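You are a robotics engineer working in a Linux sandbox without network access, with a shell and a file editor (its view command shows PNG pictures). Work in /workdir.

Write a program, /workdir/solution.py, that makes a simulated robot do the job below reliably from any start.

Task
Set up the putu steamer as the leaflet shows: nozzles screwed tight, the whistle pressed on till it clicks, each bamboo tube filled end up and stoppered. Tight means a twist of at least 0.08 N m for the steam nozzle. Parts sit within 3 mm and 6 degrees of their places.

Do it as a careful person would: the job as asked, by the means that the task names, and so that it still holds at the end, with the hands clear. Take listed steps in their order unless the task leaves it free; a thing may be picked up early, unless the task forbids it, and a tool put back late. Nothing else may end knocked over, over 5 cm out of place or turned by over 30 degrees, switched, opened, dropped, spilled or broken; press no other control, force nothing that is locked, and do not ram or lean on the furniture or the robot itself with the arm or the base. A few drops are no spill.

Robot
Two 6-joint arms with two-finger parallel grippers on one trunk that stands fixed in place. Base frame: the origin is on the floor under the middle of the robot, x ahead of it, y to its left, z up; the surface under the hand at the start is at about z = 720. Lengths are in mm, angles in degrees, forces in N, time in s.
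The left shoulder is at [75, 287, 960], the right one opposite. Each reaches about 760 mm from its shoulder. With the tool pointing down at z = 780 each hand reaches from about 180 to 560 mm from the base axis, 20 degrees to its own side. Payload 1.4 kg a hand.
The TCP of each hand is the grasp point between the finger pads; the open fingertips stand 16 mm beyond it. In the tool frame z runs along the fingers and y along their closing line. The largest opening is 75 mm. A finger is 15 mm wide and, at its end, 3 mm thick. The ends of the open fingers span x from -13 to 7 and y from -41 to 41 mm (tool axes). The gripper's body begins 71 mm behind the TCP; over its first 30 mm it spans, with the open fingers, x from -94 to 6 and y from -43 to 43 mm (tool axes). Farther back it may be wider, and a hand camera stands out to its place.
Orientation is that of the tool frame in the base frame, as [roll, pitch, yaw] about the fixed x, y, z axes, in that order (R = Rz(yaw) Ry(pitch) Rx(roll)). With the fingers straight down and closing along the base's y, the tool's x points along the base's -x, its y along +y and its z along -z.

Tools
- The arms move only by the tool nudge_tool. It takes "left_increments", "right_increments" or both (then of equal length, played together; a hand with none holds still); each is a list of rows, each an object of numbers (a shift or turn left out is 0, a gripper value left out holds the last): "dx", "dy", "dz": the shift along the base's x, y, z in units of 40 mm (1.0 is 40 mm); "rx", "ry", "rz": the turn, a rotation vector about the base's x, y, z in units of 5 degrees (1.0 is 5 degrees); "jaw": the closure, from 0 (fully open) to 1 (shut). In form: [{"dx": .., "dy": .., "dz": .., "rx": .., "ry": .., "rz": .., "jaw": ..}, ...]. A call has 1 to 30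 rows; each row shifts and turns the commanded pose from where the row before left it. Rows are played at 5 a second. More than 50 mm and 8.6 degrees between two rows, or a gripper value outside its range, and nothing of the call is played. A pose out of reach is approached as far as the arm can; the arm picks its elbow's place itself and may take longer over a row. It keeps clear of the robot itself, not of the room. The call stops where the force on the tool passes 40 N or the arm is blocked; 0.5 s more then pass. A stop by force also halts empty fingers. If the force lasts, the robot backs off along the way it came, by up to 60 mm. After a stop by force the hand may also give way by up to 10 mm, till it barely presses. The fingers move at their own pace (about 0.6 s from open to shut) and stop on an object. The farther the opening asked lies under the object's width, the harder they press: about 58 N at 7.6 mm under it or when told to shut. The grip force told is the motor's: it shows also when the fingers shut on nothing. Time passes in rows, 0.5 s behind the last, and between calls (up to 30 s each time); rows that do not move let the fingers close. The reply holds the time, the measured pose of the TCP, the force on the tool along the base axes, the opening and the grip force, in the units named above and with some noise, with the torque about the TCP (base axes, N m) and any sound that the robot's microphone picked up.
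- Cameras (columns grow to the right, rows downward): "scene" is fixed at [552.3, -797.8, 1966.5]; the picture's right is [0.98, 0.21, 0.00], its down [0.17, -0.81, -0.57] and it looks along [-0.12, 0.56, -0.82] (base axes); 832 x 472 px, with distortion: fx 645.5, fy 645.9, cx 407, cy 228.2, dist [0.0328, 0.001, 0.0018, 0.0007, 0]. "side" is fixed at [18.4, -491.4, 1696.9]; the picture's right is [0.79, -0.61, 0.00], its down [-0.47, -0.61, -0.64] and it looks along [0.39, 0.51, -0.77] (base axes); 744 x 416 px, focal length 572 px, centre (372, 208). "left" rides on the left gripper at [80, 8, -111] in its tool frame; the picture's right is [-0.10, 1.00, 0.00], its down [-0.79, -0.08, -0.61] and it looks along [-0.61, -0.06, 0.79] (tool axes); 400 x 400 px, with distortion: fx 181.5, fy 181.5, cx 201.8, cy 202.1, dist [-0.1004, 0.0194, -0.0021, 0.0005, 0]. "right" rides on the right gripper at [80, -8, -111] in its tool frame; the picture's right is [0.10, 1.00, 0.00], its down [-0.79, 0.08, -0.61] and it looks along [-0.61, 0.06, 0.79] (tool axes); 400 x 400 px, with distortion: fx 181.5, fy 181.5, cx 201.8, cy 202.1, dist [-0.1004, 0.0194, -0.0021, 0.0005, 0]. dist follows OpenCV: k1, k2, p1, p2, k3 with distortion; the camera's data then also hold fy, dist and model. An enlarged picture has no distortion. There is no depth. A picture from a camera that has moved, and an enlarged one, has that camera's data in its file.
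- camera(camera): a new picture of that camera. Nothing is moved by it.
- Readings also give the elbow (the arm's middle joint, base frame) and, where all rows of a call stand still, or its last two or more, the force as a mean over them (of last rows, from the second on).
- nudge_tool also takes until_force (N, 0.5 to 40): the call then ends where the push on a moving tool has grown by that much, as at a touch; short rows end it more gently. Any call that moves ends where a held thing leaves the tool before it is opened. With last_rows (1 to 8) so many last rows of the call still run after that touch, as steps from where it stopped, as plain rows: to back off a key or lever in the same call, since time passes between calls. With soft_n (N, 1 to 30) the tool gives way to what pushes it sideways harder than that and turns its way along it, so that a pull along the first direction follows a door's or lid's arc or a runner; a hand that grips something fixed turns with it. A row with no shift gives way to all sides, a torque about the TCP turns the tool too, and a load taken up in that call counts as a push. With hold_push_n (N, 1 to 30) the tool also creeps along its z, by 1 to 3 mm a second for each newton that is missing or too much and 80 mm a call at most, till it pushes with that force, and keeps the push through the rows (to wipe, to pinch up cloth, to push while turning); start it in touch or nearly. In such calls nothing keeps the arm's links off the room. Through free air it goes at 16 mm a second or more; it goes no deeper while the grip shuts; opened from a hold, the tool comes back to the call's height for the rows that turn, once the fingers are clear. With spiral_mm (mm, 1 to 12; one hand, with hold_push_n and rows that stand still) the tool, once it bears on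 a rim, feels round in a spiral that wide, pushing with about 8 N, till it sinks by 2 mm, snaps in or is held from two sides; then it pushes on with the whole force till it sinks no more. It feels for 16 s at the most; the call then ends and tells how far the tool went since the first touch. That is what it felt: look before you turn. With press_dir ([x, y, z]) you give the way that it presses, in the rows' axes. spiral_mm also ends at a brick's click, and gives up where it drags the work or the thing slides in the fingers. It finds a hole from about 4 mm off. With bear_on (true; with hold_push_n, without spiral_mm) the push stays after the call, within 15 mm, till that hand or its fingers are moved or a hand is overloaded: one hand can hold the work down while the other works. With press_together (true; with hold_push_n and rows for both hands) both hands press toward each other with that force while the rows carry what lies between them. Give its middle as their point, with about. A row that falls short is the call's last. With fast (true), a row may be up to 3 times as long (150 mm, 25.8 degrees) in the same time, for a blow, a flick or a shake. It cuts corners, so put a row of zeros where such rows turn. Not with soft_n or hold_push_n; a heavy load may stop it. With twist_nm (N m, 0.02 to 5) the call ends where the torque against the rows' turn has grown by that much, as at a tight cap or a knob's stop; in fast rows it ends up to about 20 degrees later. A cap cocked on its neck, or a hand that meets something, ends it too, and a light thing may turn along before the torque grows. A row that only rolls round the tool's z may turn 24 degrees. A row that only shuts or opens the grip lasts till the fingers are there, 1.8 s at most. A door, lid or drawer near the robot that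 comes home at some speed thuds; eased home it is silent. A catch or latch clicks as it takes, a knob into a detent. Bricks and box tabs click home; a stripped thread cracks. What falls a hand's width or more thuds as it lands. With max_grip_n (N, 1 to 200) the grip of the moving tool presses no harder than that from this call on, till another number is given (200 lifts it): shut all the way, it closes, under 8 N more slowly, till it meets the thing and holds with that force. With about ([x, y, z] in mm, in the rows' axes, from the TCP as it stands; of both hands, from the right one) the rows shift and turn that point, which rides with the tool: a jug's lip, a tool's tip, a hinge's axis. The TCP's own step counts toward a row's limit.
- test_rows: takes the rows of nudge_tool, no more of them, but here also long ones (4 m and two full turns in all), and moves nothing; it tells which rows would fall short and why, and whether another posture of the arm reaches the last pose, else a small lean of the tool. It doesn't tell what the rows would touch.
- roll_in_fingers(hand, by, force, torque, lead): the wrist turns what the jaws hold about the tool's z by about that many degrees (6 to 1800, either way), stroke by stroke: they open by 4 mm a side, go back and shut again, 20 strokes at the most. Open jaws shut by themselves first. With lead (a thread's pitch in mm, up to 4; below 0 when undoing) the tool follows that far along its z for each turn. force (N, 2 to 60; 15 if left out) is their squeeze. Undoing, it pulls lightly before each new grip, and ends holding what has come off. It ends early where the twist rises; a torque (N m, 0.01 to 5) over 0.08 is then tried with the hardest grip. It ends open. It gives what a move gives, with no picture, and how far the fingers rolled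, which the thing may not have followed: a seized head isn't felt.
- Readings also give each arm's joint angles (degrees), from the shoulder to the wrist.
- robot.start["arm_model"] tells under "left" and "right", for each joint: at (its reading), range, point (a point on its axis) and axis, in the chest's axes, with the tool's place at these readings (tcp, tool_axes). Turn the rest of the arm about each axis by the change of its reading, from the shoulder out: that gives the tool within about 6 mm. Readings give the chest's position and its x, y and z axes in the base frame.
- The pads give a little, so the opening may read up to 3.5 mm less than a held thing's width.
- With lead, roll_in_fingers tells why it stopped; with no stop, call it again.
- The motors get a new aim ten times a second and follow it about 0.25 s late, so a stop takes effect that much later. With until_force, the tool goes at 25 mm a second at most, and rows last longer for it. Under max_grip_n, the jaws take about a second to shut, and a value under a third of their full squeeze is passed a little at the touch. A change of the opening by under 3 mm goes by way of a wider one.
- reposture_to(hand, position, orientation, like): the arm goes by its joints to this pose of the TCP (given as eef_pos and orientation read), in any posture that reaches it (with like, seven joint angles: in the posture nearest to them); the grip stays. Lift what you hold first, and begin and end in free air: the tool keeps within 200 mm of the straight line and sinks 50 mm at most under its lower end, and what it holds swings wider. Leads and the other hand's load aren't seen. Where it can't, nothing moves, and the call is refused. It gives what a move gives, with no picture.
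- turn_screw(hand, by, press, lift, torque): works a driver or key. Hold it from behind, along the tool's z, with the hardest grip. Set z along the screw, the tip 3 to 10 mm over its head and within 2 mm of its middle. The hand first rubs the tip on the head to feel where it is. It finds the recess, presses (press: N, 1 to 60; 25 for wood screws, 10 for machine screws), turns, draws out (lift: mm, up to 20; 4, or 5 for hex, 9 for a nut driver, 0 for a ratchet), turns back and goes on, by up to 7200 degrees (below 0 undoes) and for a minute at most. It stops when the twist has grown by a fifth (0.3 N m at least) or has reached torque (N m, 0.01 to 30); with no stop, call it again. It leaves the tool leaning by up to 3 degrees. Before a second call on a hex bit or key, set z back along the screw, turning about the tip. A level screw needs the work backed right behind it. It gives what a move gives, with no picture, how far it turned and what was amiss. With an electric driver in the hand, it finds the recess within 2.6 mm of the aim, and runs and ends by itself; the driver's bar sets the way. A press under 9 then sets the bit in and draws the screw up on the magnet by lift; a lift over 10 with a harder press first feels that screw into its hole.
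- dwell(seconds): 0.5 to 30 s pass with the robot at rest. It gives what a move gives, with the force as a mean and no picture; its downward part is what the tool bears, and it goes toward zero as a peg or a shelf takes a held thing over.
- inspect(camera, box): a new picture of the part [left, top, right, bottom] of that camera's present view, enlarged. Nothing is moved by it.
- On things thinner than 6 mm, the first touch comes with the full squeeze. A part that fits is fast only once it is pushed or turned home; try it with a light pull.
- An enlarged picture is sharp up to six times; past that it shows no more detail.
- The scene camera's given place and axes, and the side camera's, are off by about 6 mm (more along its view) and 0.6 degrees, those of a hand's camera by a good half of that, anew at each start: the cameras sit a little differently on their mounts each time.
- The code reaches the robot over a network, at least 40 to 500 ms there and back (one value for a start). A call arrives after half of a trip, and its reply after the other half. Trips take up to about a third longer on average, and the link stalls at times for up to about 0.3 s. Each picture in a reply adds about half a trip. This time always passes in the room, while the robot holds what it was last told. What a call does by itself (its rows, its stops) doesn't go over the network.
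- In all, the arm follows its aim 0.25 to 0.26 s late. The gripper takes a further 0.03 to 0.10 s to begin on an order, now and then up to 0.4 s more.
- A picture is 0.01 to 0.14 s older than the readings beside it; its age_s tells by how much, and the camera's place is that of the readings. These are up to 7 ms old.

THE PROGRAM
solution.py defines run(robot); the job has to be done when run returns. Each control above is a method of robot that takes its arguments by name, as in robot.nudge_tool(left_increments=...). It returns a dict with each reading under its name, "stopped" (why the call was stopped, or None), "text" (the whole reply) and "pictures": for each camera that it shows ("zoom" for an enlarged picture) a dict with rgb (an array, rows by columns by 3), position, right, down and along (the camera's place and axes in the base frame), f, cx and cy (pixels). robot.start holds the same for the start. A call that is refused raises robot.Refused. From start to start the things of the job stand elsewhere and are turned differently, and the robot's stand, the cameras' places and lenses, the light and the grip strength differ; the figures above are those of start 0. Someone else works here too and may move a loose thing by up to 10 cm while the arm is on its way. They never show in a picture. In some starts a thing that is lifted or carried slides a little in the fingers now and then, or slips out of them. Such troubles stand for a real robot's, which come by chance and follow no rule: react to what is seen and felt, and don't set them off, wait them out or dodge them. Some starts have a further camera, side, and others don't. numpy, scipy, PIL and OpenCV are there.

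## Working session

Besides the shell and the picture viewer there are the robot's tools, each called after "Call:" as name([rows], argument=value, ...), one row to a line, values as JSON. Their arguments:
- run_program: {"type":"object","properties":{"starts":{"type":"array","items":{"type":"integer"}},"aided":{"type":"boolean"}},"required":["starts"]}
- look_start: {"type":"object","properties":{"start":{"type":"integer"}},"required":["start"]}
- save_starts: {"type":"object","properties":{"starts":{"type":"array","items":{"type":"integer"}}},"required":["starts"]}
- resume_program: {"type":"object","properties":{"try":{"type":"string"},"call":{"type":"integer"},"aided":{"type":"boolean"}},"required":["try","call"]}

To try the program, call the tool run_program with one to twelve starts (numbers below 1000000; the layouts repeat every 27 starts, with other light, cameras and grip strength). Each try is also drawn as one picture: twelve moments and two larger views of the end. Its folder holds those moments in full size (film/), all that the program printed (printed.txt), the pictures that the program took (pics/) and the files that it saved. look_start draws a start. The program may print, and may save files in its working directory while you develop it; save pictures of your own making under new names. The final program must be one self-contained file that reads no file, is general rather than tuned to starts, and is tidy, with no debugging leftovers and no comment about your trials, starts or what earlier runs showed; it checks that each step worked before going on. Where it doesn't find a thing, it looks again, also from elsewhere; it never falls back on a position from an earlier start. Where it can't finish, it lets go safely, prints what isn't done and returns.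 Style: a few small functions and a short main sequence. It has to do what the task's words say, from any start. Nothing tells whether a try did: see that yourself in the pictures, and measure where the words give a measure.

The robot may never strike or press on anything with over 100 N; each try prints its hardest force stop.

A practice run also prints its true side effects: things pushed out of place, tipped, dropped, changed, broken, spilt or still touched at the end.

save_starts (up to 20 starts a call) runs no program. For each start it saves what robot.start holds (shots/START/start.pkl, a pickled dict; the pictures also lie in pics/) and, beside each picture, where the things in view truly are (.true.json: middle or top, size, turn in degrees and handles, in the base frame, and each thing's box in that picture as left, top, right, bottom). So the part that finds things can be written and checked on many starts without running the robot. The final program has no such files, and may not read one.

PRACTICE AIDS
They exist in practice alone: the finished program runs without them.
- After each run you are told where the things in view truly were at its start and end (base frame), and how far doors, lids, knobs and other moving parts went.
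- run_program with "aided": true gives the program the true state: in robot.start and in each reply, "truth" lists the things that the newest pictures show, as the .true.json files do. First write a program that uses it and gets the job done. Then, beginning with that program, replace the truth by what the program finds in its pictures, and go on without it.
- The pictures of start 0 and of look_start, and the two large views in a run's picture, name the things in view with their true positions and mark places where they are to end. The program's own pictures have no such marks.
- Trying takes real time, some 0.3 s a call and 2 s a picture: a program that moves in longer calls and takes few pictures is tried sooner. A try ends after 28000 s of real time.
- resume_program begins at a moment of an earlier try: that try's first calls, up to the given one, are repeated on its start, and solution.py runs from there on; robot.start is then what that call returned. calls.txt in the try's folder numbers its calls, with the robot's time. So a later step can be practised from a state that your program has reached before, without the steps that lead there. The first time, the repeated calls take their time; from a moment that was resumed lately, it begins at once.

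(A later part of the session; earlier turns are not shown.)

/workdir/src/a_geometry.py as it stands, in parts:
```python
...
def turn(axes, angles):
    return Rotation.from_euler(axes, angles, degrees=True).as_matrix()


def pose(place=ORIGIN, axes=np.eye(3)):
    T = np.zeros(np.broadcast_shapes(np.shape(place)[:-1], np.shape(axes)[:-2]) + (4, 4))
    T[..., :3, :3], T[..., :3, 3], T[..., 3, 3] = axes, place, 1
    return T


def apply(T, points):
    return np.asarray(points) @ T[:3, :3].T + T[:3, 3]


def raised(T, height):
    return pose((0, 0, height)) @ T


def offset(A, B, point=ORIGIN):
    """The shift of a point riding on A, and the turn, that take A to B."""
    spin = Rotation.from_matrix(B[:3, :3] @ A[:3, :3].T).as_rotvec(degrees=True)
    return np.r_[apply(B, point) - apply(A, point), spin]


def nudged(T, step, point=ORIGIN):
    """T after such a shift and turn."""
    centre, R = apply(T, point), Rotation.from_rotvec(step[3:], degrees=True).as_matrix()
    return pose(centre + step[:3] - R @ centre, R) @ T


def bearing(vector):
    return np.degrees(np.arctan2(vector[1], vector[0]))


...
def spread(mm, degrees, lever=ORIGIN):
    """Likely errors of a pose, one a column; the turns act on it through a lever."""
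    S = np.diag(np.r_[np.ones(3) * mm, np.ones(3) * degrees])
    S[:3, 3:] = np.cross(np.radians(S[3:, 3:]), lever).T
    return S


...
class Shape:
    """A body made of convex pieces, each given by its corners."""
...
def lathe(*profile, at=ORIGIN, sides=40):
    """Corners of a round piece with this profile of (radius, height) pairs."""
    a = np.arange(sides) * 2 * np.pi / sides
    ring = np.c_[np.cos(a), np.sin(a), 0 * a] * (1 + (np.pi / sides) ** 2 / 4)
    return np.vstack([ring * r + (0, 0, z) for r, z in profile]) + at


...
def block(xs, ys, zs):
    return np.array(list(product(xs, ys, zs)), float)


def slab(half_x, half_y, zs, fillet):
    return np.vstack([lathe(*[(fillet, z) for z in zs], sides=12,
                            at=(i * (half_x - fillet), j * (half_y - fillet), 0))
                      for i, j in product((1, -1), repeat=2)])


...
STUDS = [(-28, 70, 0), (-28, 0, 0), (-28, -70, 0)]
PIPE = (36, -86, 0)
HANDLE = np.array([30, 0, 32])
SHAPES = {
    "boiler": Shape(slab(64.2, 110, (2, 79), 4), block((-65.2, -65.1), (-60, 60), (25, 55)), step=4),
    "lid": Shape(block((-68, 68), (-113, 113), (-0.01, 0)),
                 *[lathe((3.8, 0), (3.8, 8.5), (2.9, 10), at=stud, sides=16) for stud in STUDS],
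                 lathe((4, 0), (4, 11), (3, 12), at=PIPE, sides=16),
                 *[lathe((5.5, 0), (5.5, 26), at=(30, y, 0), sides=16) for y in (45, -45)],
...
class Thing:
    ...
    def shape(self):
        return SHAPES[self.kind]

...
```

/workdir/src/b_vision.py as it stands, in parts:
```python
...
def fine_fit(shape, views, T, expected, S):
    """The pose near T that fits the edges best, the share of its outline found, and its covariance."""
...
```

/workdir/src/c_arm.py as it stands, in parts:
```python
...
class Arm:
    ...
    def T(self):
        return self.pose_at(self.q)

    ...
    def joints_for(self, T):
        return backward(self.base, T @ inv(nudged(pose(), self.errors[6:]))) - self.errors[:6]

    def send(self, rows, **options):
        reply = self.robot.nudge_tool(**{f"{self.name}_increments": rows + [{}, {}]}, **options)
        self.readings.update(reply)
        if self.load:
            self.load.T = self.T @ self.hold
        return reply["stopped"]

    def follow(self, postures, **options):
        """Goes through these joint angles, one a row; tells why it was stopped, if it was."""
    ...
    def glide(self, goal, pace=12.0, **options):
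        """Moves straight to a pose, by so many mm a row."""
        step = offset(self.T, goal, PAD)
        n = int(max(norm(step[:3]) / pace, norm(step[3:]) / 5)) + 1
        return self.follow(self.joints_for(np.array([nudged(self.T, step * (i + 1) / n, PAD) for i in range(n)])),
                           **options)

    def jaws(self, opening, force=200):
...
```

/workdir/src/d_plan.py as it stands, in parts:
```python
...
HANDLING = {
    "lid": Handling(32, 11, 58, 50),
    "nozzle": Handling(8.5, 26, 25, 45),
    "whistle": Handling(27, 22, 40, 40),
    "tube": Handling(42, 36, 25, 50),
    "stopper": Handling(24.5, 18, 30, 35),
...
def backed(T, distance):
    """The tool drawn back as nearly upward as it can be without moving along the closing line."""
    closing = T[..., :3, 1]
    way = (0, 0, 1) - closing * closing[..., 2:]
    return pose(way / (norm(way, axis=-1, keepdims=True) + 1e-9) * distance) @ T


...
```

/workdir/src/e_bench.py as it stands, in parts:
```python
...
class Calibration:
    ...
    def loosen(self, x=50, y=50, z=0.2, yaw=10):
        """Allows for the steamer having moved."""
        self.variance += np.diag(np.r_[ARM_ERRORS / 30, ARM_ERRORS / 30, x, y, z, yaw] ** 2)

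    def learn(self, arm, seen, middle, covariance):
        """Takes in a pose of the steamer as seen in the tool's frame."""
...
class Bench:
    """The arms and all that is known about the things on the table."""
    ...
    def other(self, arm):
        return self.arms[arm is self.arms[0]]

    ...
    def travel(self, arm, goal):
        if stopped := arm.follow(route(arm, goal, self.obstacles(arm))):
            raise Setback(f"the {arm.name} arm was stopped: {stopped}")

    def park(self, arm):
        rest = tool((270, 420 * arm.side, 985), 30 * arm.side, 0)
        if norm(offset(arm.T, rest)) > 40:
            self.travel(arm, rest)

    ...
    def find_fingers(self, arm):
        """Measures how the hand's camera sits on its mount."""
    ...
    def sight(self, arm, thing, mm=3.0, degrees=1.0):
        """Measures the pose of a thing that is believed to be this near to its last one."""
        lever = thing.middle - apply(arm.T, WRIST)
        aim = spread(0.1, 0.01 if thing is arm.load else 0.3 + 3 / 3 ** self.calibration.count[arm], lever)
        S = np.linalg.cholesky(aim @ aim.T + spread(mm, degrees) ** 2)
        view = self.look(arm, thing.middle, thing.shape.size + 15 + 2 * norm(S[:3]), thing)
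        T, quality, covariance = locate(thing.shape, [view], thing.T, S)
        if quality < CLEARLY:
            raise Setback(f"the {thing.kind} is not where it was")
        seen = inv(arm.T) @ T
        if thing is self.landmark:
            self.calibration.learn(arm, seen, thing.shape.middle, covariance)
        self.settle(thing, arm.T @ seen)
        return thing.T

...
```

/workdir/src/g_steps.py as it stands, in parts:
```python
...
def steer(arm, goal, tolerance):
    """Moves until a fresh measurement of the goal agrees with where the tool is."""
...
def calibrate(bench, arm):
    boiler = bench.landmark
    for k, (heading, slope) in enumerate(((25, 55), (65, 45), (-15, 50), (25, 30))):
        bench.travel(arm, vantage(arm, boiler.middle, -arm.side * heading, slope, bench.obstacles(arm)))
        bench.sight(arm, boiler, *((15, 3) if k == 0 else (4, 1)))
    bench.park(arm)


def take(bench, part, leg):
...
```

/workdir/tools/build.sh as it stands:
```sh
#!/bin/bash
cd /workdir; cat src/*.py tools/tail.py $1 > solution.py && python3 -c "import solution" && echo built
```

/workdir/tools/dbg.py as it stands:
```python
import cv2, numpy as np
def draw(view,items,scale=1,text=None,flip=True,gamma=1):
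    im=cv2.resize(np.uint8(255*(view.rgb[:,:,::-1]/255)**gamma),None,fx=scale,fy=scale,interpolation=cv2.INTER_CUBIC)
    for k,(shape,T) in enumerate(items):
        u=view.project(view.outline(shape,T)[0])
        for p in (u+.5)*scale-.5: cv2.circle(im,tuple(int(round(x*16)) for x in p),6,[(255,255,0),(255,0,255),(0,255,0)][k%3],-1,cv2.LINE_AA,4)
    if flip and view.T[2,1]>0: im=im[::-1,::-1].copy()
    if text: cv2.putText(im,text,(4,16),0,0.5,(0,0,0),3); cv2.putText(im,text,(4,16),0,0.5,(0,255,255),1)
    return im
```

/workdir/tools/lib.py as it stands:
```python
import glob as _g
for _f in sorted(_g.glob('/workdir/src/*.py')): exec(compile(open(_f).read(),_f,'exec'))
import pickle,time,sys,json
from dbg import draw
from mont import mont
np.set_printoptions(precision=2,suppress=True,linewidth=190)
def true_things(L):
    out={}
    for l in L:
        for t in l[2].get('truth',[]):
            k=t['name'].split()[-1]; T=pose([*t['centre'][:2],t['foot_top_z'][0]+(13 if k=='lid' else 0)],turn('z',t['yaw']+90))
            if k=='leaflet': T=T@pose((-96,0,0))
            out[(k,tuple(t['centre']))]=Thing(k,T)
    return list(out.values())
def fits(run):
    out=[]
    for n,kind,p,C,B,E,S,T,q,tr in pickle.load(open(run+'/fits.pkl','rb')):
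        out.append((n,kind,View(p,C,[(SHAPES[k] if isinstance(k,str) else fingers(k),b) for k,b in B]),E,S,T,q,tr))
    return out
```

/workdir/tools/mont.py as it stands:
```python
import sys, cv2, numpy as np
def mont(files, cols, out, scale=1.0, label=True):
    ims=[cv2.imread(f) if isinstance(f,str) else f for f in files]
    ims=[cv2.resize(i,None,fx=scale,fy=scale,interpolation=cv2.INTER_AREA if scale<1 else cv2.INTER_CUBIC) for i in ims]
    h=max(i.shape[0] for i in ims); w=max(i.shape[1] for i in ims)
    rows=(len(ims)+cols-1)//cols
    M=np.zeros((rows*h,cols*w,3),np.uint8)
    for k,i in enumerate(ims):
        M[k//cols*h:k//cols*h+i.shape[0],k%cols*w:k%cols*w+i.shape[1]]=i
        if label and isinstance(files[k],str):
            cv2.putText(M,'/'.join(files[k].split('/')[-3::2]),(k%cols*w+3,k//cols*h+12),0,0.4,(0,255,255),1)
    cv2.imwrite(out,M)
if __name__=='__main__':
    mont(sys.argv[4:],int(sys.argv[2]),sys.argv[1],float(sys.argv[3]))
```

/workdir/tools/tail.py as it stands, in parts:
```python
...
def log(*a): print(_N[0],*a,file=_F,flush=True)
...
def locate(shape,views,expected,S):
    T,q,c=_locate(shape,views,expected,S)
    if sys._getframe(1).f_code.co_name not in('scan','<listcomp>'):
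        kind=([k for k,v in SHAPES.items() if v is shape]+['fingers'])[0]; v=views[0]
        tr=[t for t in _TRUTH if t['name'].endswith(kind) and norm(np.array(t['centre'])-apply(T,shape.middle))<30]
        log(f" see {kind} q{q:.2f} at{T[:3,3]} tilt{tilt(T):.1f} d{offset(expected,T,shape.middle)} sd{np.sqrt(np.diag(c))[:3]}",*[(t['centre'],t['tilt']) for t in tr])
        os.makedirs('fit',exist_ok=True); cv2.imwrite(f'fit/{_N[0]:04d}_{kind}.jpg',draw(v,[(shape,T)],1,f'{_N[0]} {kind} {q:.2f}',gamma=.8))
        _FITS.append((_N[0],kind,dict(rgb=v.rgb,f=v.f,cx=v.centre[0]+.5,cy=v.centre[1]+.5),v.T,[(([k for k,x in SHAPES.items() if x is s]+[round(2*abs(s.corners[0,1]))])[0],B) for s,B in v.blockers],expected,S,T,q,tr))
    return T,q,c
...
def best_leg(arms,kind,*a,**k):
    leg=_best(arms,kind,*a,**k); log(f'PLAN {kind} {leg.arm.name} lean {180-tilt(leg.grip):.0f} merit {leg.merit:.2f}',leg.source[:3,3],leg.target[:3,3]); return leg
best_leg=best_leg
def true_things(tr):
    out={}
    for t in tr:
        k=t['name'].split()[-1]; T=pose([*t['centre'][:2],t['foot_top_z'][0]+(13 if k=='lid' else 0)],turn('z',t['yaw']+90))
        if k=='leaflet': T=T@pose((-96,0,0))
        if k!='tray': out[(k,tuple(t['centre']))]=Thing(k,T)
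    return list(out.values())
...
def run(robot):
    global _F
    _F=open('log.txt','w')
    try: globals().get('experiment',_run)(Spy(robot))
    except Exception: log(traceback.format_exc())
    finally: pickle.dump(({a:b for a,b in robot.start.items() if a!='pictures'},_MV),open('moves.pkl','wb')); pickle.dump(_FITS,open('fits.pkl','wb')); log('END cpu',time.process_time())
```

View /workdir/v/a.png

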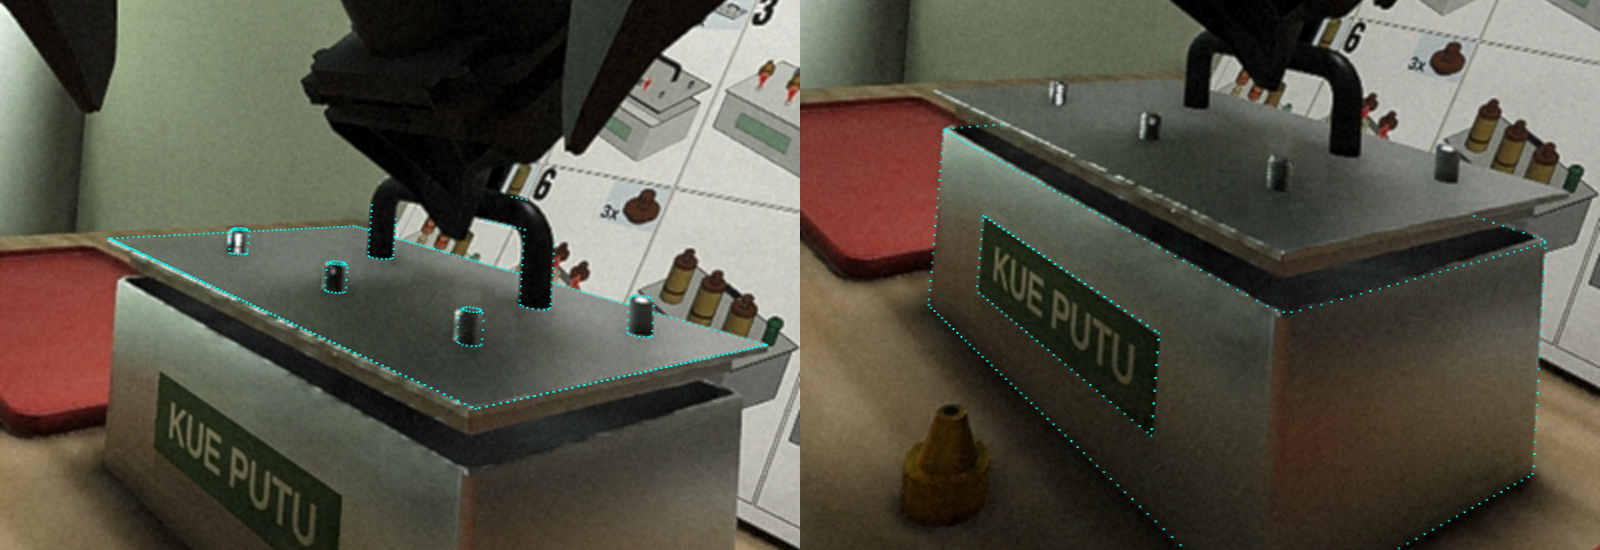

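```bash
cd /workdir && cat > tools/t15.py <<'E'
from lib import *
F=fits('runs/009_start1')
def lidshape(P):
    return Shape(block((-P['hx'], P['hx']), (-P['hy'], P['hy']), (P['bot'], P['top'])),
                 *[lathe((3.8, 0), (3.8, 8.5), (2.9, 10), at=stud, sides=16) for stud in STUDS],
                 lathe((4, 0), (4, 11), (3, 12), at=PIPE, sides=16),
                 *[lathe((5.5, 0), (5.5, 26), at=(30, y, 0), sides=16) for y in (45, -45)],
                 lathe((5.5, -39), (5.5, 39), sides=16) @ turn("x", 90) + HANDLE,
                 shown=lambda a, b: min(a[2], b[2]) < 20 or norm(a - b) > 10)
def ev(sh,bo,show=False):
    E=[];Q=[]
    for b,l in zip(F,F[1:]):
        if b[1]=='boiler' and l[1]=='lid' and 49<l[0]<81:
            Tl,q,_=fine_fit(sh,[l[2]],l[5],l[5],spread(9,3)); Tb,qb,_=fine_fit(bo,[b[2]],b[5],b[5],spread(9,3))
            E.append(apply(Tl,(0,0,12.5))-apply(Tb,(0,0,40))-(np.array(l[7][0]['centre'])-b[7][0]['centre'])); Q.append((q,qb))
    return np.mean(Q,0).round(3),np.mean(E,0)
P=dict(hx=68,hy=113,bot=-5,top=0)
print('flat',ev(SHAPES['lid'],SHAPES['boiler']))
for bot in(-4,-4.5,-5,-5.5): print(bot,ev(lidshape({**P,'bot':bot}),SHAPES['boiler']))
for hx,hy,top,bot,f in((64.2,110,79,2,4),(65,110,79.5,0,3),(65,110,80,1,2),(64.6,109.6,80,1,2),(64,109,80,1,2)):
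    print((hx,hy,top,bot,f),ev(lidshape(P),Shape(slab(hx,hy,(bot,top),f), block((-65.2, -65.1), (-60, 60), (25, 55)), step=4)))
E
OMP_NUM_THREADS=1 python3 tools/t15.py
```

```text
flat (array([0.81, 0.73]), array([ 2.54,  2.46, -2.75]))
-4 (array([0.66, 0.73]), array([ 1.04,  1.06, -2.61]))
-4.5 (array([0.69, 0.73]), array([-1.15, -0.69, -2.56]))
-5 (array([0.72, 0.73]), array([-1.36, -0.72, -2.27]))
-5.5 (array([0.75, 0.73]), array([-1.61, -0.96, -2.07]))
(64.2, 110, 79, 2, 4) (array([0.72, 0.73]), array([-1.36, -0.72, -2.27]))
(65, 110, 79.5, 0, 3) (array([0.72, 0.72]), array([-3.85, -3.28, -1.7 ]))
(65, 110, 80, 1, 2) (array([0.72, 0.78]), array([-3.96, -3.44, -0.84]))
(64.6, 109.6, 80, 1, 2) (array([0.72, 0.82]), array([-3.05, -2.31, -1.62]))
(64, 109, 80, 1, 2) (array([0.72, 0.86]), array([-1.89, -0.87, -2.54]))
```

```bash
cd /workdir && python3 - <<'E'
s=open('src/a_geometry.py').read()
s=s.replace('slab(64.2, 110, (2, 79), 4)','slab(64, 109.3, (1, 79.6), 2)').replace('(-113, 113), (-0.01, 0))','(-113, 113), (-6, 0))')
open('src/a_geometry.py','w').write(s)
s=open('src/e_bench.py').read()
s=s.replace('''            self.calibration.learn(arm, seen, thing.shape.middle, covariance)''','''            depth = (thing.middle - view.T[:3, 3]) / 200
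            self.calibration.learn(arm, seen, thing.shape.middle, covariance + np.outer(depth, depth))''')
open('src/e_bench.py','w').write(s)
s=open('tools/tail.py').read()
s=s.replace("(t['centre'],t['tilt'])","(t['centre'],t['yaw'],t['tilt'])")
open('tools/tail.py','w').write(s)
E
cat > tools/x1.py <<'E'
def seek(arm,force,reach=4):
    return arm.send([{}],hold_push_n=force,spiral_mm=reach,press_dir=[0,0,-1])
def prelude(robot):
    bench=Bench(robot); bench.things+=true_things(robot.start['truth'])
    of=lambda k:sorted([t for t in bench.things if t.kind==k],key=lambda t:-t.T[1,3])
    boiler=of('boiler')[0]; bench.landmark=boiler; bench.steamer=[boiler]
    for arm in bench.arms: bench.park(arm); bench.find_fingers(arm)
    for arm in bench.arms[::-1]: calibrate(bench,arm)
    lid=of('lid')[0]
    leg=best_leg(bench.arms,'lid',lid.T,raised(boiler.T,86),[t for t in bench.things if t is not lid])
    take(bench,lid,leg); arm=leg.arm; eye=bench.other(arm)
    bench.travel(arm,raised(boiler.T,86+45)@inv(arm.hold))
    def goal(h):
        bench.sight(arm,lid)
        return boiler.T@pose((0,0,86+h))@inv(arm.hold)
    log('LID')
    steer(arm,lambda:goal(11),1)
    seek(arm,4); goal(0); log('SEAT',offset(raised(boiler.T,86),lid.T))
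    arm.jaws(29); arm.load=None; arm.glide(backed(arm.T,50))
    bench.steamer.append(lid); bench.landmark=lid; bench.calibration.state[26]+=86; bench.calibration.loosen(z=2)
    bench.sight(arm,lid)
    return bench,of,lid
def experiment(robot):
    bench,of,lid=prelude(robot)
    part=of('nozzle')[1]
    leg=best_leg(bench.arms,'nozzle',part.T,lid.T@pose(STUDS[1]),[t for t in bench.things if t is not part],11)
    seat=inv(lid.T)@leg.target; arm=leg.arm
    take(bench,part,leg)
    log('PLACE')
    for a in (-45,45,0):
        bench.travel(arm,lid.T@seat@pose((0,0,45),turn('z',a))@inv(arm.hold)); bench.sight(arm,lid,5,1)
    def goal(h):
        bench.sight(arm,lid); bench.sight(arm,part,1.5,2)
        return lid.T@seat@pose((0,0,h))@inv(arm.hold)
    steer(arm,lambda:goal(13),.8)
    log('SEEK'); seek(arm,4,3); goal(0); log('SEAT',offset(lid.T@seat,part.T))
    arm.jaws(0,12)
    def swing(a,**k):
        axis=apply(inv(arm.T),part.T[:3,3]); n=int(abs(a)/6)+1
        return arm.follow(arm.joints_for(np.array([nudged(arm.T,np.array([0,0,1.25*x/360*(a<0),0,0,x]),axis) for x in np.linspace(0,a,n+1)[1:]])),**k)
    swing(-45,twist_nm=.15); at=-45
    for i in range(14):
        arm.jaws(40); arm.load=None; bench.calibration.loosen(2,2,.1,1); bench.sight(arm,lid); bench.sight(arm,part); log('STROKE',i,offset(lid.T@seat,part.T))
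        at=bearing((inv(lid.T@seat)@arm.T)[:3,2]); swing(45-at); bench.sight(arm,lid); bench.sight(arm,part)
        arm.glide(pose(part.T[:3,3],(lid.T@seat)[:3,:3]@turn('z',45))@leg.grip)
        arm.jaws(0,12)
        if swing(-90,twist_nm=.15) and i>8: break
    arm.jaws(40); arm.glide(raised(arm.T,40))
E
tools/build.sh tools/x1.py
```

```text
built
```

Call:
run_program(starts=[1], aided=true)

```text
start 1: the program ran to its end; ended at 19 s after 8 calls; force stops 0; side effects: none; picture: runs/011_start1/film.png
truly, at the start (base frame, mm): putu boiler middle [521.0, -2.0, 760.0], turned -88.0 degrees; boiler lid middle [508.0, 357.0, 750.0], turned -88.0 degrees; bamboo tube middle [520.0, -212.0, 756.0], turned -88.0 degrees; wooden stopper middle [440.0, -214.0, 740.0], turned -88.0 degrees; bamboo tube middle [523.0, -289.0, 756.0], turned -88.0 degrees; wooden stopper middle [443.0, -292.0, 740.0], turned -88.0 degrees; bamboo tube middle [525.0, -367.0, 756.0], turned -88.0 degrees; wooden stopper middle [552.0, -447.0, 740.0], turned 2.0 degrees; steam nozzle middle [552.0, 175.0, 737.0], turned 5.0 degrees; steam nozzle middle [318.0, 206.0, 733.0], turned -49.0 degrees; steam nozzle middle [410.0, -25.0, 733.0], turned 105.0 degrees; steam whistle middle [457.0, -443.0, 742.0], turned -71.0 degrees; red bamboo tray middle [490.0, -323.0, 726.0], turned -88.0 degrees; red putu tray middle [510.0, 312.0, 726.0], turned -88.0 degrees
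truly, at the end (base frame, mm): putu boiler middle [521.0, -2.0, 760.0], turned -88.0 degrees; boiler lid middle [508.0, 357.0, 750.0], turned -88.0 degrees; bamboo tube middle [520.0, -212.0, 756.0], turned -88.0 degrees; wooden stopper middle [440.0, -214.0, 740.0], turned -88.0 degrees; bamboo tube middle [523.0, -289.0, 756.0], turned -88.0 degrees; wooden stopper middle [443.0, -292.0, 740.0], turned -88.0 degrees; bamboo tube middle [525.0, -367.0, 756.0], turned -88.0 degrees; wooden stopper middle [552.0, -447.0, 740.0], turned 2.0 degrees; steam nozzle middle [552.0, 175.0, 737.0], turned 5.0 degrees; steam nozzle middle [318.0, 206.0, 733.0], turned -49.0 degrees; steam nozzle middle [410.0, -25.0, 733.0], turned 105.0 degrees; steam whistle middle [457.0, -443.0, 742.0], turned -71.0 degrees; steamer leaflet middle [763.0, 23.0, 853.0], turned -94.0 degrees; red bamboo tray middle [490.0, -323.0, 726.0], turned -88.0 degrees; red putu tray middle [510.0, 312.0, 726.0], turned -88.0 degrees
```

```bash
cd /workdir && L=$(ls -d runs/* | tail -1)/log.txt; grep -B4 -A5 "SEAT" $L | cut -c1-420; grep "STROKE\|twist\|Error\|Setback" $L | sed 's/\[.*twist_nm.: 0.15} ->//' | cut -c1-250
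```

```text
ValueError: operands could not be broadcast together with shapes (6,6) (3,3) 
```

```bash
cd /workdir && sed -i 's|depth = (thing.middle - view.T\[:3, 3\]) / 200|depth = np.r_[thing.middle - view.T[:3, 3], ORIGIN] / 200|' src/e_bench.py
cat > tools/smoke.py <<'E'
import sys,os,pickle,numpy as np
sys.path.insert(0,'/workdir'); import solution as S
class Mock:
    class Refused(Exception): pass
    def __init__(s,n):
        s.start=pickle.load(open(f'/workdir/shots/{n}/start.pkl','rb')); s.start['truth']=pickle.load(open('/workdir/v/layouts.pkl','rb'))[n]
        s.r={k:v for k,v in s.start.items() if k not in('pictures','truth','arm_model')}; s.w=11
    def nudge_tool(s,**k):
        for h in('left','right'):
            rows=k.get(h+'_increments',[]); assert len(rows)<=30
            T=S.pose(s.r[h+'_eef_pos'],S.turn('xyz',s.r[h+'_orientation']))
            for x in rows:
                d=np.array([x.get(a,0) for a in('dx','dy','dz','rx','ry','rz')])*np.repeat((40,5),3); assert S.norm(d[:3])<50 and S.norm(d[3:])<8.6,d
                T=S.nudged(T,d)
                if 'jaw' in x: s.r[h+'_width']=75*(1-x['jaw']) if x['jaw']<1 else s.w
            s.r[h+'_eef_pos']=T[:3,3].round(1); s.r[h+'_orientation']=S.Rotation.from_matrix(T[:3,:3]).as_euler('xyz',degrees=True).round(1); s.r[h+'_mean force']=[0,0,0]
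        return dict(s.r)
    def inspect(s,camera,box): return {'pictures':{'zoom':s.start['pictures'][camera]}}
m=Mock(int(sys.argv[1]) if sys.argv[1:] else 1)
def fake(shape,views,T,Sp):
    for k,h in S.HANDLING.items():
        if S.SHAPES[k] is shape and (k!='lid' or T[2,3]<760): m.w=h.width
    return T,.8,np.eye(6)*.1
S._locate=fake
os.makedirs('/tmp/smoke',exist_ok=True); os.chdir('/tmp/smoke'); S.run(m)
t=open('log.txt').read(); print(t[t.index('Traceback'):][-700:] if 'Traceback' in t else t.splitlines()[-1])
E
sed -i 's|python3 -c "import solution" && echo built|OMP_NUM_THREADS=1 python3 tools/smoke.py|' tools/build.sh; tools/build.sh tools/x1.py
```

```text
223 END cpu 3.399876308
```

Call:
run_program(starts=[1], aided=true)

```text
start 1: the program ran to its end; ended at 464 s after 246 calls; force stops 0; side effects: none; picture: runs/012_start1/film.png
truly, at the start (base frame, mm): putu boiler middle [521.0, -2.0, 760.0], turned -88.0 degrees; boiler lid middle [508.0, 357.0, 750.0], turned -88.0 degrees; bamboo tube middle [520.0, -212.0, 756.0], turned -88.0 degrees; wooden stopper middle [440.0, -214.0, 740.0], turned -88.0 degrees; bamboo tube middle [523.0, -289.0, 756.0], turned -88.0 degrees; wooden stopper middle [443.0, -292.0, 740.0], turned -88.0 degrees; bamboo tube middle [525.0, -367.0, 756.0], turned -88.0 degrees; wooden stopper middle [552.0, -447.0, 740.0], turned 2.0 degrees; steam nozzle middle [552.0, 175.0, 737.0], turned 5.0 degrees; steam nozzle middle [318.0, 206.0, 733.0], turned -49.0 degrees; steam nozzle middle [410.0, -25.0, 733.0], turned 105.0 degrees; steam whistle middle [457.0, -443.0, 742.0], turned -71.0 degrees; red bamboo tray middle [490.0, -323.0, 726.0], turned -88.0 degrees; red putu tray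 middle [510.0, 312.0, 726.0], turned -88.0 degrees
truly, at the end (base frame, mm): putu boiler middle [518.0, -4.0, 760.0], turned -89.0 degrees; boiler lid middle [518.0, -4.0, 818.0], turned -89.0 degrees; bamboo tube middle [520.0, -212.0, 756.0], turned -88.0 degrees; wooden stopper middle [440.0, -214.0, 740.0], turned -88.0 degrees; bamboo tube middle [523.0, -289.0, 756.0], turned -88.0 degrees; wooden stopper middle [443.0, -292.0, 740.0], turned -88.0 degrees; bamboo tube middle [525.0, -367.0, 756.0], turned -88.0 degrees; wooden stopper middle [552.0, -447.0, 740.0], turned 2.0 degrees; steam nozzle middle [490.0, -5.0, 816.0], turned -21.0 degrees; steam nozzle middle [318.0, 206.0, 733.0], turned -49.0 degrees; steam nozzle middle [410.0, -25.0, 733.0], turned 105.0 degrees; steam whistle middle [457.0, -443.0, 742.0], turned -71.0 degrees; steamer leaflet middle [763.0, 23.0, 853.0], turned -94.0 degrees; red putu tray middle [510.0, 312.0, 726.0], turned -88.0 degrees; red bamboo tray middle [490.0, -323.0, 726.0], turned -88.0 degrees
```

```bash
cd /workdir && L=$(ls -d runs/* | tail -1)/log.txt; grep -B4 -A3 "SEAT" $L | cut -c1-420; grep "STROKE\|twist\|Error\|Setback" $L | sed 's/\[.*twist_nm.: 0.15} ->//' | cut -c1-250
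```

```text
53   mv l n3 [-0.4  1.5  0.   0.2  0.3 -0.1] {'until_force': 15} -> [556.6   3.8 848.2] F[ 0.2 -0.6 -2.9] M[0.01, -0.14, 0.03] w11.5 g59.4 t105 
54  see lid q0.83 at[531.4 -11.7 816.9] tilt0.7 d[-0.1  0.   0.2 -0.1 -0.2  0.1] sd[0.3 0.3 0.5] ([520.0, -1.0, 830.0], -88.0, 1)
55   mv l n3 [0 0 0 0 0 0] {'hold_push_n': 4, 'spiral_mm': 4, 'press_dir': [0, 0, -1]} -> [550.3  -5.5 834.8] F[ 0.2 -0.2  1.9] M[0.18, 0.01, 0.04] w11.5 g59.6 t124 {'the left tool went since the first touch': [-4.1, -3.7, 0.1]}
56  see lid q0.70 at[524.  -19.9 804.8] tilt5.3 d[-3.  -0.2  3.4  1.2  0.  -2.6] sd[0.3 0.3 0.5] ([517.0, -5.0, 818.0], -89.0, 0)
56 SEAT [-8.4 -8.2 -2.3  2.6 -4.  -2.1]
57   mv l n3 [0 0 0 0 0 0] {'max_grip_n': 200} -> [543.4 -10.8 831.5] F[0.1 1.9 0.2] M[0.0, -0.02, -0.02] w29.4 g0.3 t126 
58   mv l n7 [-30.7  -0.1  39.4   0.1  -0.1  -0. ]  -> [512.4 -12.6 867.7] F[ 2.8 -3.1 -0.6] M[0.05, 0.02, 0.0] w29.4 g0.0 t129 
59  see lid q0.77 at[526.4 -17.3 805.6] tilt4.8 d[10.   8.   3.1  0.2 -1.6  1.5] sd[0.2 0.3 0.5] ([517.0, -5.0, 818.0], -89.0, 0)
--
120   mv l n3 [0 0 0 0 0 0] {'hold_push_n': 4, 'spiral_mm': 3, 'press_dir': [0, 0, -1]} -> [487.4   3.6 818.5] F[-0.4  1.1  4.6] M[0.05, -0.05, 0.0] w24.2 g22.3 t228 {'the left tool went since the first touch': [0.0, -0.1, -1.5]}
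121  see lid q0.73 at[526.7 -16.6 802.9] tilt0.1 d[-0.1  1.2 -1.   0.   0.2  0.1] sd[0.4 0.2 0.3] ([517.0, -5.0, 818.0], -89.0, 0)
121    learn 1.6 [-0.5  0.2 -0.6 -2.7 -1.4  1.5 -0.2 -0.4  0.7 -0.1  0.   0. ] [527.4 -16.8 804.1   0.8]
122  see nozzle q0.78 at[498.6 -16.7 807.2] tilt0.4 d[0.  0.1 1.2 1.1 2.8 0.2] sd[0.3 0.2 0.1] ([489.0, -6.0, 820.0], -23.0, 0)
122 SEAT [-0.2  0.3  4.2 -0.1  0.3  0.7]
123   mv l n3 [0 0 0 0 0 0] {'max_grip_n': 12} -> [487.4   3.6 818.4] F[ 1.9 -1.   4.3] M[-0.07, 0.01, 0.05] w24.4 g12.9 t231 
124   mv l n10 [  4.7   0.8   0.7  -1.6   2.3 -45.2] {'twist_nm': 0.15} -> [491.2   4.1 819.2] F[-1.4  0.9  2.5] M[-0.03, 0.13, 0.02] w24.4 g13.5 t234 
125   mv l n3 [0 0 0 0 0 0] {'max_grip_n': 200} -> [485.    7.3 815.7] F[0.1 0.1 1.1] M[0.0, 0.03, 0.05] w40.5 g0.0 t235 
124   mv l n10  [491.2   4.1 819.2] F[-1.4  0.9  2.5] M[-0.03, 0.13, 0.02] w24.4 g13.5 t234 
127 STROKE 0 [ -0.8   1.9   4.1   1.1   0.4 -44.3]
134   mv l n18  [493.2   4.4 821.4] F[-3.2  1.7  1. ] M[0.02, -0.01, 0.05] w24.4 g15.5 t253 
137 STROKE 1 [ -0.4   1.3   3.9   0.7   0.1 -44.3]
144   mv l n18  [493.5   3.1 822.6] F[-3.   2.2 -0. ] M[0.05, 0.02, -0.01] w24.4 g11.8 t271 
147 STROKE 2 [ -0.3   1.    3.4   0.7   0.1 -44.3]
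154   mv l n18  [492.9   1.7 823. ] F[-4.5  2.9  0.7] M[-0.01, -0.13, 0.04] w24.4 g11.5 t290 
157 STROKE 3 [ -0.3   1.3   3.3   0.8   0.1 -44.3]
164   mv l n18  [493.4   3.7 822.2] F[-3.4  1.6  0.1] M[-0.07, 0.01, 0.03] w24.4 g14.2 t309 
167 STROKE 4 [ -0.3   1.    2.8   0.6   0.1 -44.5]
174   mv l n18  [493.2   3.2 822.1] F[-4.2  2.7  0.5] M[0.02, -0.12, 0.01] w24.4 g11.4 t328 
177 STROKE 5 [ -0.4   1.4   2.7   0.8   0.2 -44.5]
184   mv l n18  [493.2   2.3 821.9] F[-0.4  0.2  2.5] M[0.08, 0.05, 0.0] w24.4 g12.3 t346 
187 STROKE 6 [ -0.3   0.8   2.1   0.7   0.1 -44.7]
194   mv l n18  [493.5   3.6 822.4] F[-3.1  1.7  0.6] M[0.04, 0.08, -0.01] w24.4 g10.6 t365 
197 STROKE 7 [ -0.4   1.3   2.    0.8   0.2 -44.5]
204   mv l n18  [493.7   3.7 820.9] F[-3.1  1.6 -0. ] M[-0.01, -0.1, 0.02] w24.4 g11.8 t384 
207 STROKE 8 [ -0.5   0.9   1.4   0.6   0.1 -44.8]
214   mv l n18  [493.8   4.8 819.4] F[-3.8  1.6  0.1] M[0.06, 0.05, 0.03] w24.4 g11.0 t403 
217 STROKE 9 [ -0.5   1.2   1.3   0.7   0.2 -44.6]
224   mv l n18  [493.5   5.2 819.4] F[-3.7  2.4 -0.1] M[-0.01, 0.01, 0.05] w24.4 g11.9 t421 
227 STROKE 10 [ -0.5   1.    0.8   0.6   0.2 -44.7]
234   mv l n18  [492.8   5.4 819.4] F[-3.4  2.1 -0.1] M[0.05, 0.03, 0.02] w24.4 g14.4 t440 
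237 STROKE 11 [ -0.4   1.2   0.7   0.8   0.2 -44.5]
244   mv l n18  [492.4   3.2 820.3] F[ 3.  -0.8  3.5] M[0.03, 0.02, -0.01] w24.6 g11.8 t460 {'stopped': 'stopped in row 16 (left hand): the torque grew by the amount asked; the commanded pose is now the measured one', 'stopped in row 16 (left hand)':
```

```bash
cd /workdir && R=runs/012_start1; grep -E "^(117|118|119|128|131|132|133|134|135|138|141|143|144|145|243|244|245) +(mv|see)" $R/log.txt | cut -c1-170; grep -E "^(59|9[0-9]|10[0-3]) +(see lid|learn)" $R/log.txt | cut -c1-150; ls $R/fit | sed -n '38,50p' | tr '\n' ' '; python3 tools/mont.py v/a.png 4 1 $R/fit/{0054_lid,0056_lid,0059_lid,0118_lid,0119_nozzle,0122_nozzle,0136_lid,0140_nozzle}.jpg
```

```text
117  see lid q0.72 at[526.9 -17.8 803.9] tilt0.1 d[-0.1  0.  -0.5  0.   0.1 -0.1] sd[0.3 0.2 0.3] ([517.0, -5.0, 818.0], -89.0, 0)
118  see nozzle q0.79 at[499.9 -18.6 818.5] tilt0.4 d[ 0.   0.  -0.1  0.1 -0.   0. ] sd[0.2 0.2 0.2] ([491.0, -7.0, 830.0], -20.0, 1)
119   mv l n3 [-1.1  0.6 -1.7 -0.2  0.3  0. ] {'until_force': 15} -> [486.6   3.5 829. ] F[ 2.2 -1.4 -0.8] M[-0.02, -0.01, 0.0] w24.2 g22.1 t210 
128   mv l n17 [ -2.9 -13.2   1.5   3.3  -4.7  87.8]  -> [479.6  -3.4 816.6] F[-3.5  3.1  2.7] M[-0.03, 0.01, -0.04] w40.5 g0.1 t241 
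131   mv l n4 [ 9.2  2.9  8.3 -0.3  0.4  3.3]  -> [488.8  -2.3 824.4] F[-3.   2.3  0.1] M[0.02, 0.0, 0.02] w40.5 g0.1 t244 
132   mv l n3 [0 0 0 0 0 0] {'max_grip_n': 12} -> [487.9  -0.2 823.4] F[-1.7  1.4  0.2] M[-0.04, -0.05, 0.03] w24.4 g15.1 t247 
133   mv l n3 [0 0 0 0 0 0] {'max_grip_n': 12} -> [487.9  -0.2 823.4] F[-2.9  2.5 -0.2] M[-0.02, -0.05, 0.0] w24.4 g15.0 t248 
134   mv l n18 [  5.7   2.7  -1.6  -3.4   4.7 -89.9] {'twist_nm': 0.15} -> [493.2   4.4 821.4] F[-3.2  1.7  1. ] M[0.02, -0.01, 0.05] w24.4 g15.5 t253 
135   mv l n3 [0 0 0 0 0 0] {'max_grip_n': 200} -> [493.3   4.  821.3] F[-2.8  1.2  0.7] M[0.03, 0.02, -0.01] w40.2 g0.0 t254 
138   mv l n17 [-4.7 -3.1  1.   3.4 -4.6 88.1]  -> [490.5  -2.1 823.1] F[-2.5  3.   0.3] M[-0.01, -0.04, 0.0] w40.2 g0.0 t260 
141   mv l n3 [-2.   0.7  1.9  0.3  0.4  1.1]  -> [488.8  -0.5 824.7] F[-2.   2.1 -0.1] M[-0.02, -0.01, -0.01] w40.2 g0.1 t263 
143   mv l n3 [0 0 0 0 0 0] {'max_grip_n': 12} -> [488.5  -0.5 824.5] F[0.  0.1 0.6] M[-0.05, 0.01, 0.01] w24.4 g11.5 t267 
144   mv l n18 [  5.8   1.4  -1.4  -3.4   4.7 -89.9] {'twist_nm': 0.15} -> [493.5   3.1 822.6] F[-3.   2.2 -0. ] M[0.05, 0.02, -0.01] w24.4 g11.8 t271 
145   mv l n3 [0 0 0 0 0 0] {'max_grip_n': 200} -> [494.2   1.9 823.5] F[-3.   1.8 -0.1] M[0.04, 0.0, 0.0] w40.5 g0.1 t273 
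243   mv l n3 [0 0 0 0 0 0] {'max_grip_n': 12} -> [488.    0.3 822.2] F[ 0.1 -0.1  0. ] M[0.0, 0.04, 0.02] w24.4 g11.1 t454 
244   mv l n18 [  5.4   2.9  -1.3  -3.7   4.7 -89.9] {'twist_nm': 0.15} -> [492.4   3.2 820.3] F[ 3.  -0.8  3.5] M[0.03, 0.02, -0.01] w24.6 g11.8 t460 {'stopped': 'stoppe
245   mv l n3 [0 0 0 0 0 0] {'max_grip_n': 200} -> [492.4   3.2 820.3] F[ 0.7 -0.2  0.4] M[0.01, 0.0, 0.01] w40.5 g0.1 t462 
59  see lid q0.77 at[526.4 -17.3 805.6] tilt4.8 d[10.   8.   3.1  0.2 -1.6  1.5] sd[0.2 0.3 0.5] ([517.0, -5.0, 818.0], -89.0, 0)
59    learn 55.0 [-0.5  0.3 -0.7 -2.6 -1.2  1.6 -0.2 -0.2  0.5 -0.1 -0.1 -0. ] [531.7 -12.6 806.4   1.3]
94  see lid q0.76 at[526.4 -15.4 804.8] tilt3.8 d[ 0.3  1.9 -0.8 -0.1  1.1 -0.1] sd[0.3 0.3 0.4] ([517.0, -5.0, 818.0], -89.0, 0)
94    learn 40.1 [-0.5  0.3 -0.7 -2.6 -1.2  1.6 -0.2 -0.2  0.5 -0.1 -0.1 -0. ] [531.7 -12.6 806.4   1.3]
96  see lid q0.77 at[526.7 -16.3 804.5] tilt0.5 d[ 1.  -0.4 -0.2 -1.8  2.7  0.6] sd[0.3 0.4 0.3] ([517.0, -5.0, 818.0], -89.0, 0)
96    learn 1.4 [-0.5  0.3 -0.7 -2.6 -1.4  1.6 -0.2 -0.1  0.6 -0.1  0.  -0. ] [525.9 -16.7 804.8   0.8]
98  see lid q0.72 at[528.  -15.6 804.5] tilt0.3 d[ 1.7  1.1 -0.2 -0.1  0.6  0.1] sd[0.3 0.2 0.4] ([517.0, -5.0, 818.0], -89.0, 0)
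98    learn 1.9 [-0.5  0.2 -0.6 -2.7 -1.4  1.6 -0.4 -0.4  0.9 -0.1  0.   0. ] [527.7 -16.3 804.6   0.8]
99  see lid q0.72 at[528.4 -16.  804.6] tilt0.2 d[ 0.1 -0.  -0.  -0.  -0.1  0. ] sd[0.3 0.2 0.4] ([517.0, -5.0, 818.0], -89.0, 0)
99    learn 0.6 [-0.5  0.2 -0.6 -2.7 -1.4  1.6 -0.5 -0.5  1.  -0.1  0.   0. ] [528.1 -16.3 804.7   0.9]
102  see lid q0.72 at[528.3 -15.9 803.6] tilt0.1 d[-0.2  0.2 -1.1  0.  -0.1 -0. ] sd[0.3 0.2 0.4] ([517.0, -5.0, 818.0], -89.0, 0)
102    learn 0.7 [-0.5  0.2 -0.6 -2.8 -1.4  1.5 -0.5 -0.5  1.  -0.1  0.   0. ] [528.3 -16.3 804.4   0.9]
0079_nozzle.jpg 0081_nozzle.jpg 0083_nozzle.jpg 0085_nozzle.jpg 0087_nozzle.jpg 0092_nozzle.jpg 0094_lid.jpg 0096_lid.jpg 0098_lid.jpg 0099_lid.jpg 0100_nozzle.jpg 0102_lid.jpg 0103_nozzle.jpg [ WARN:0@0.011] global loadsave.cpp:275 findDecoder imread_('runs/012_start1/fit/0118_lid.jpg'): can't open/read file: check file path/integrity
[ WARN:0@0.011] global loadsave.cpp:275 findDecoder imread_('runs/012_start1/fit/0119_nozzle.jpg'): can't open/read file: check file path/integrity
Traceback (most recent call last):
  File "/workdir/tools/mont.py", line 14, in <module>
    mont(sys.argv[4:],int(sys.argv[2]),sys.argv[1],float(sys.argv[3]))
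    ~~~~^^^^^^^^^^^^^^^^^^^^^^^^^^^^^^^^^^^^^^^^^^^^^^^^^^^^^^^^^^^^^^
  File "/workdir/tools/mont.py", line 4, in mont
    ims=[cv2.resize(i,None,fx=scale,fy=scale,interpolation=cv2.INTER_AREA if scale<1 else cv2.INTER_CUBIC) for i in ims]
         ~~~~~~~~~~^^^^^^^^^^^^^^^^^^^^^^^^^^^^^^^^^^^^^^^^^^^^^^^^^^^^^^^^^^^^^^^^^^^^^^^^^^^^^^^^^^^^^^^
cv2.error: OpenCV(4.12.0) /io/opencv/modules/imgproc/src/resize.cpp:4208: error: (-215:Assertion failed) !ssize.empty() in function 'resize'
```

View /workdir/v/a.png

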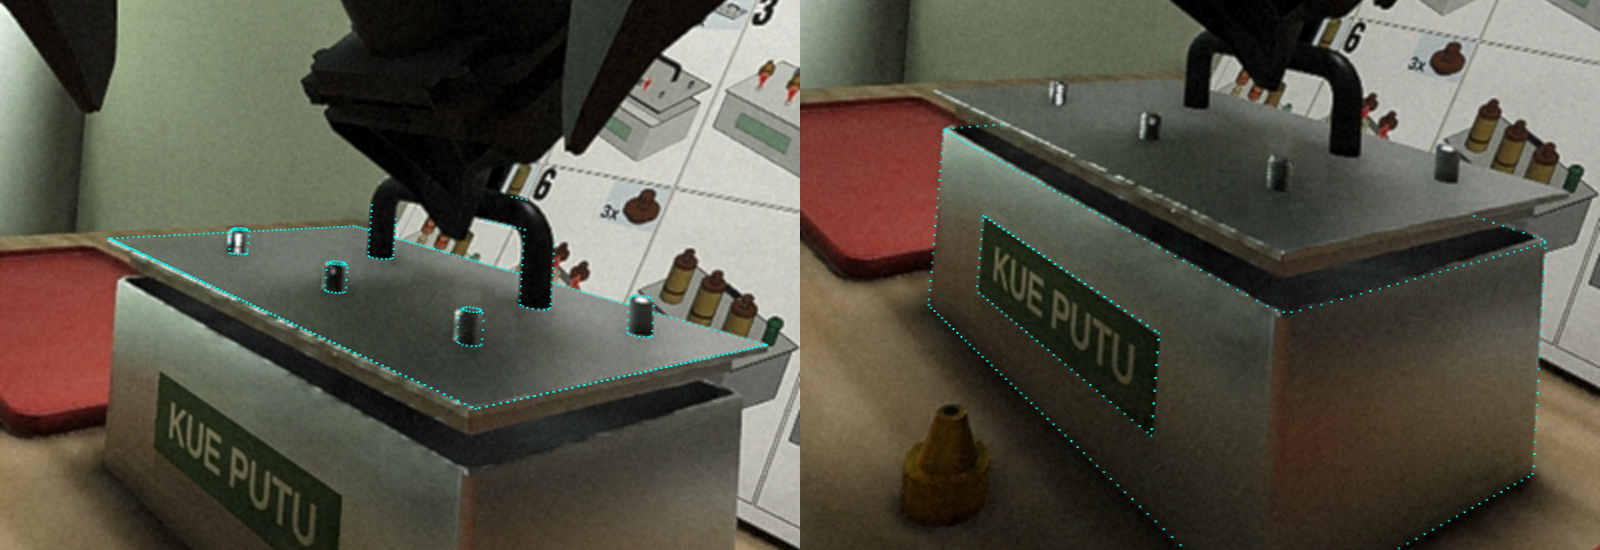

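```bash
cd /workdir && cat > tools/show.py <<'E'
import sys,glob,os
from mont import mont
if os.path.exists('v/a.png'): os.remove('v/a.png')
run=glob.glob(f'runs/{sys.argv[1]}')[0]; fs=sorted(glob.glob(run+'/fit/*.jpg'))
mont([min(fs,key=lambda f:abs(int(os.path.basename(f)[:4])-int(n))) for n in sys.argv[2:]],4,'v/a.png',label=False)
E
python3 tools/show.py '012*' 54 56 59 94 117 118 122 140
```

```text
(no output)
```

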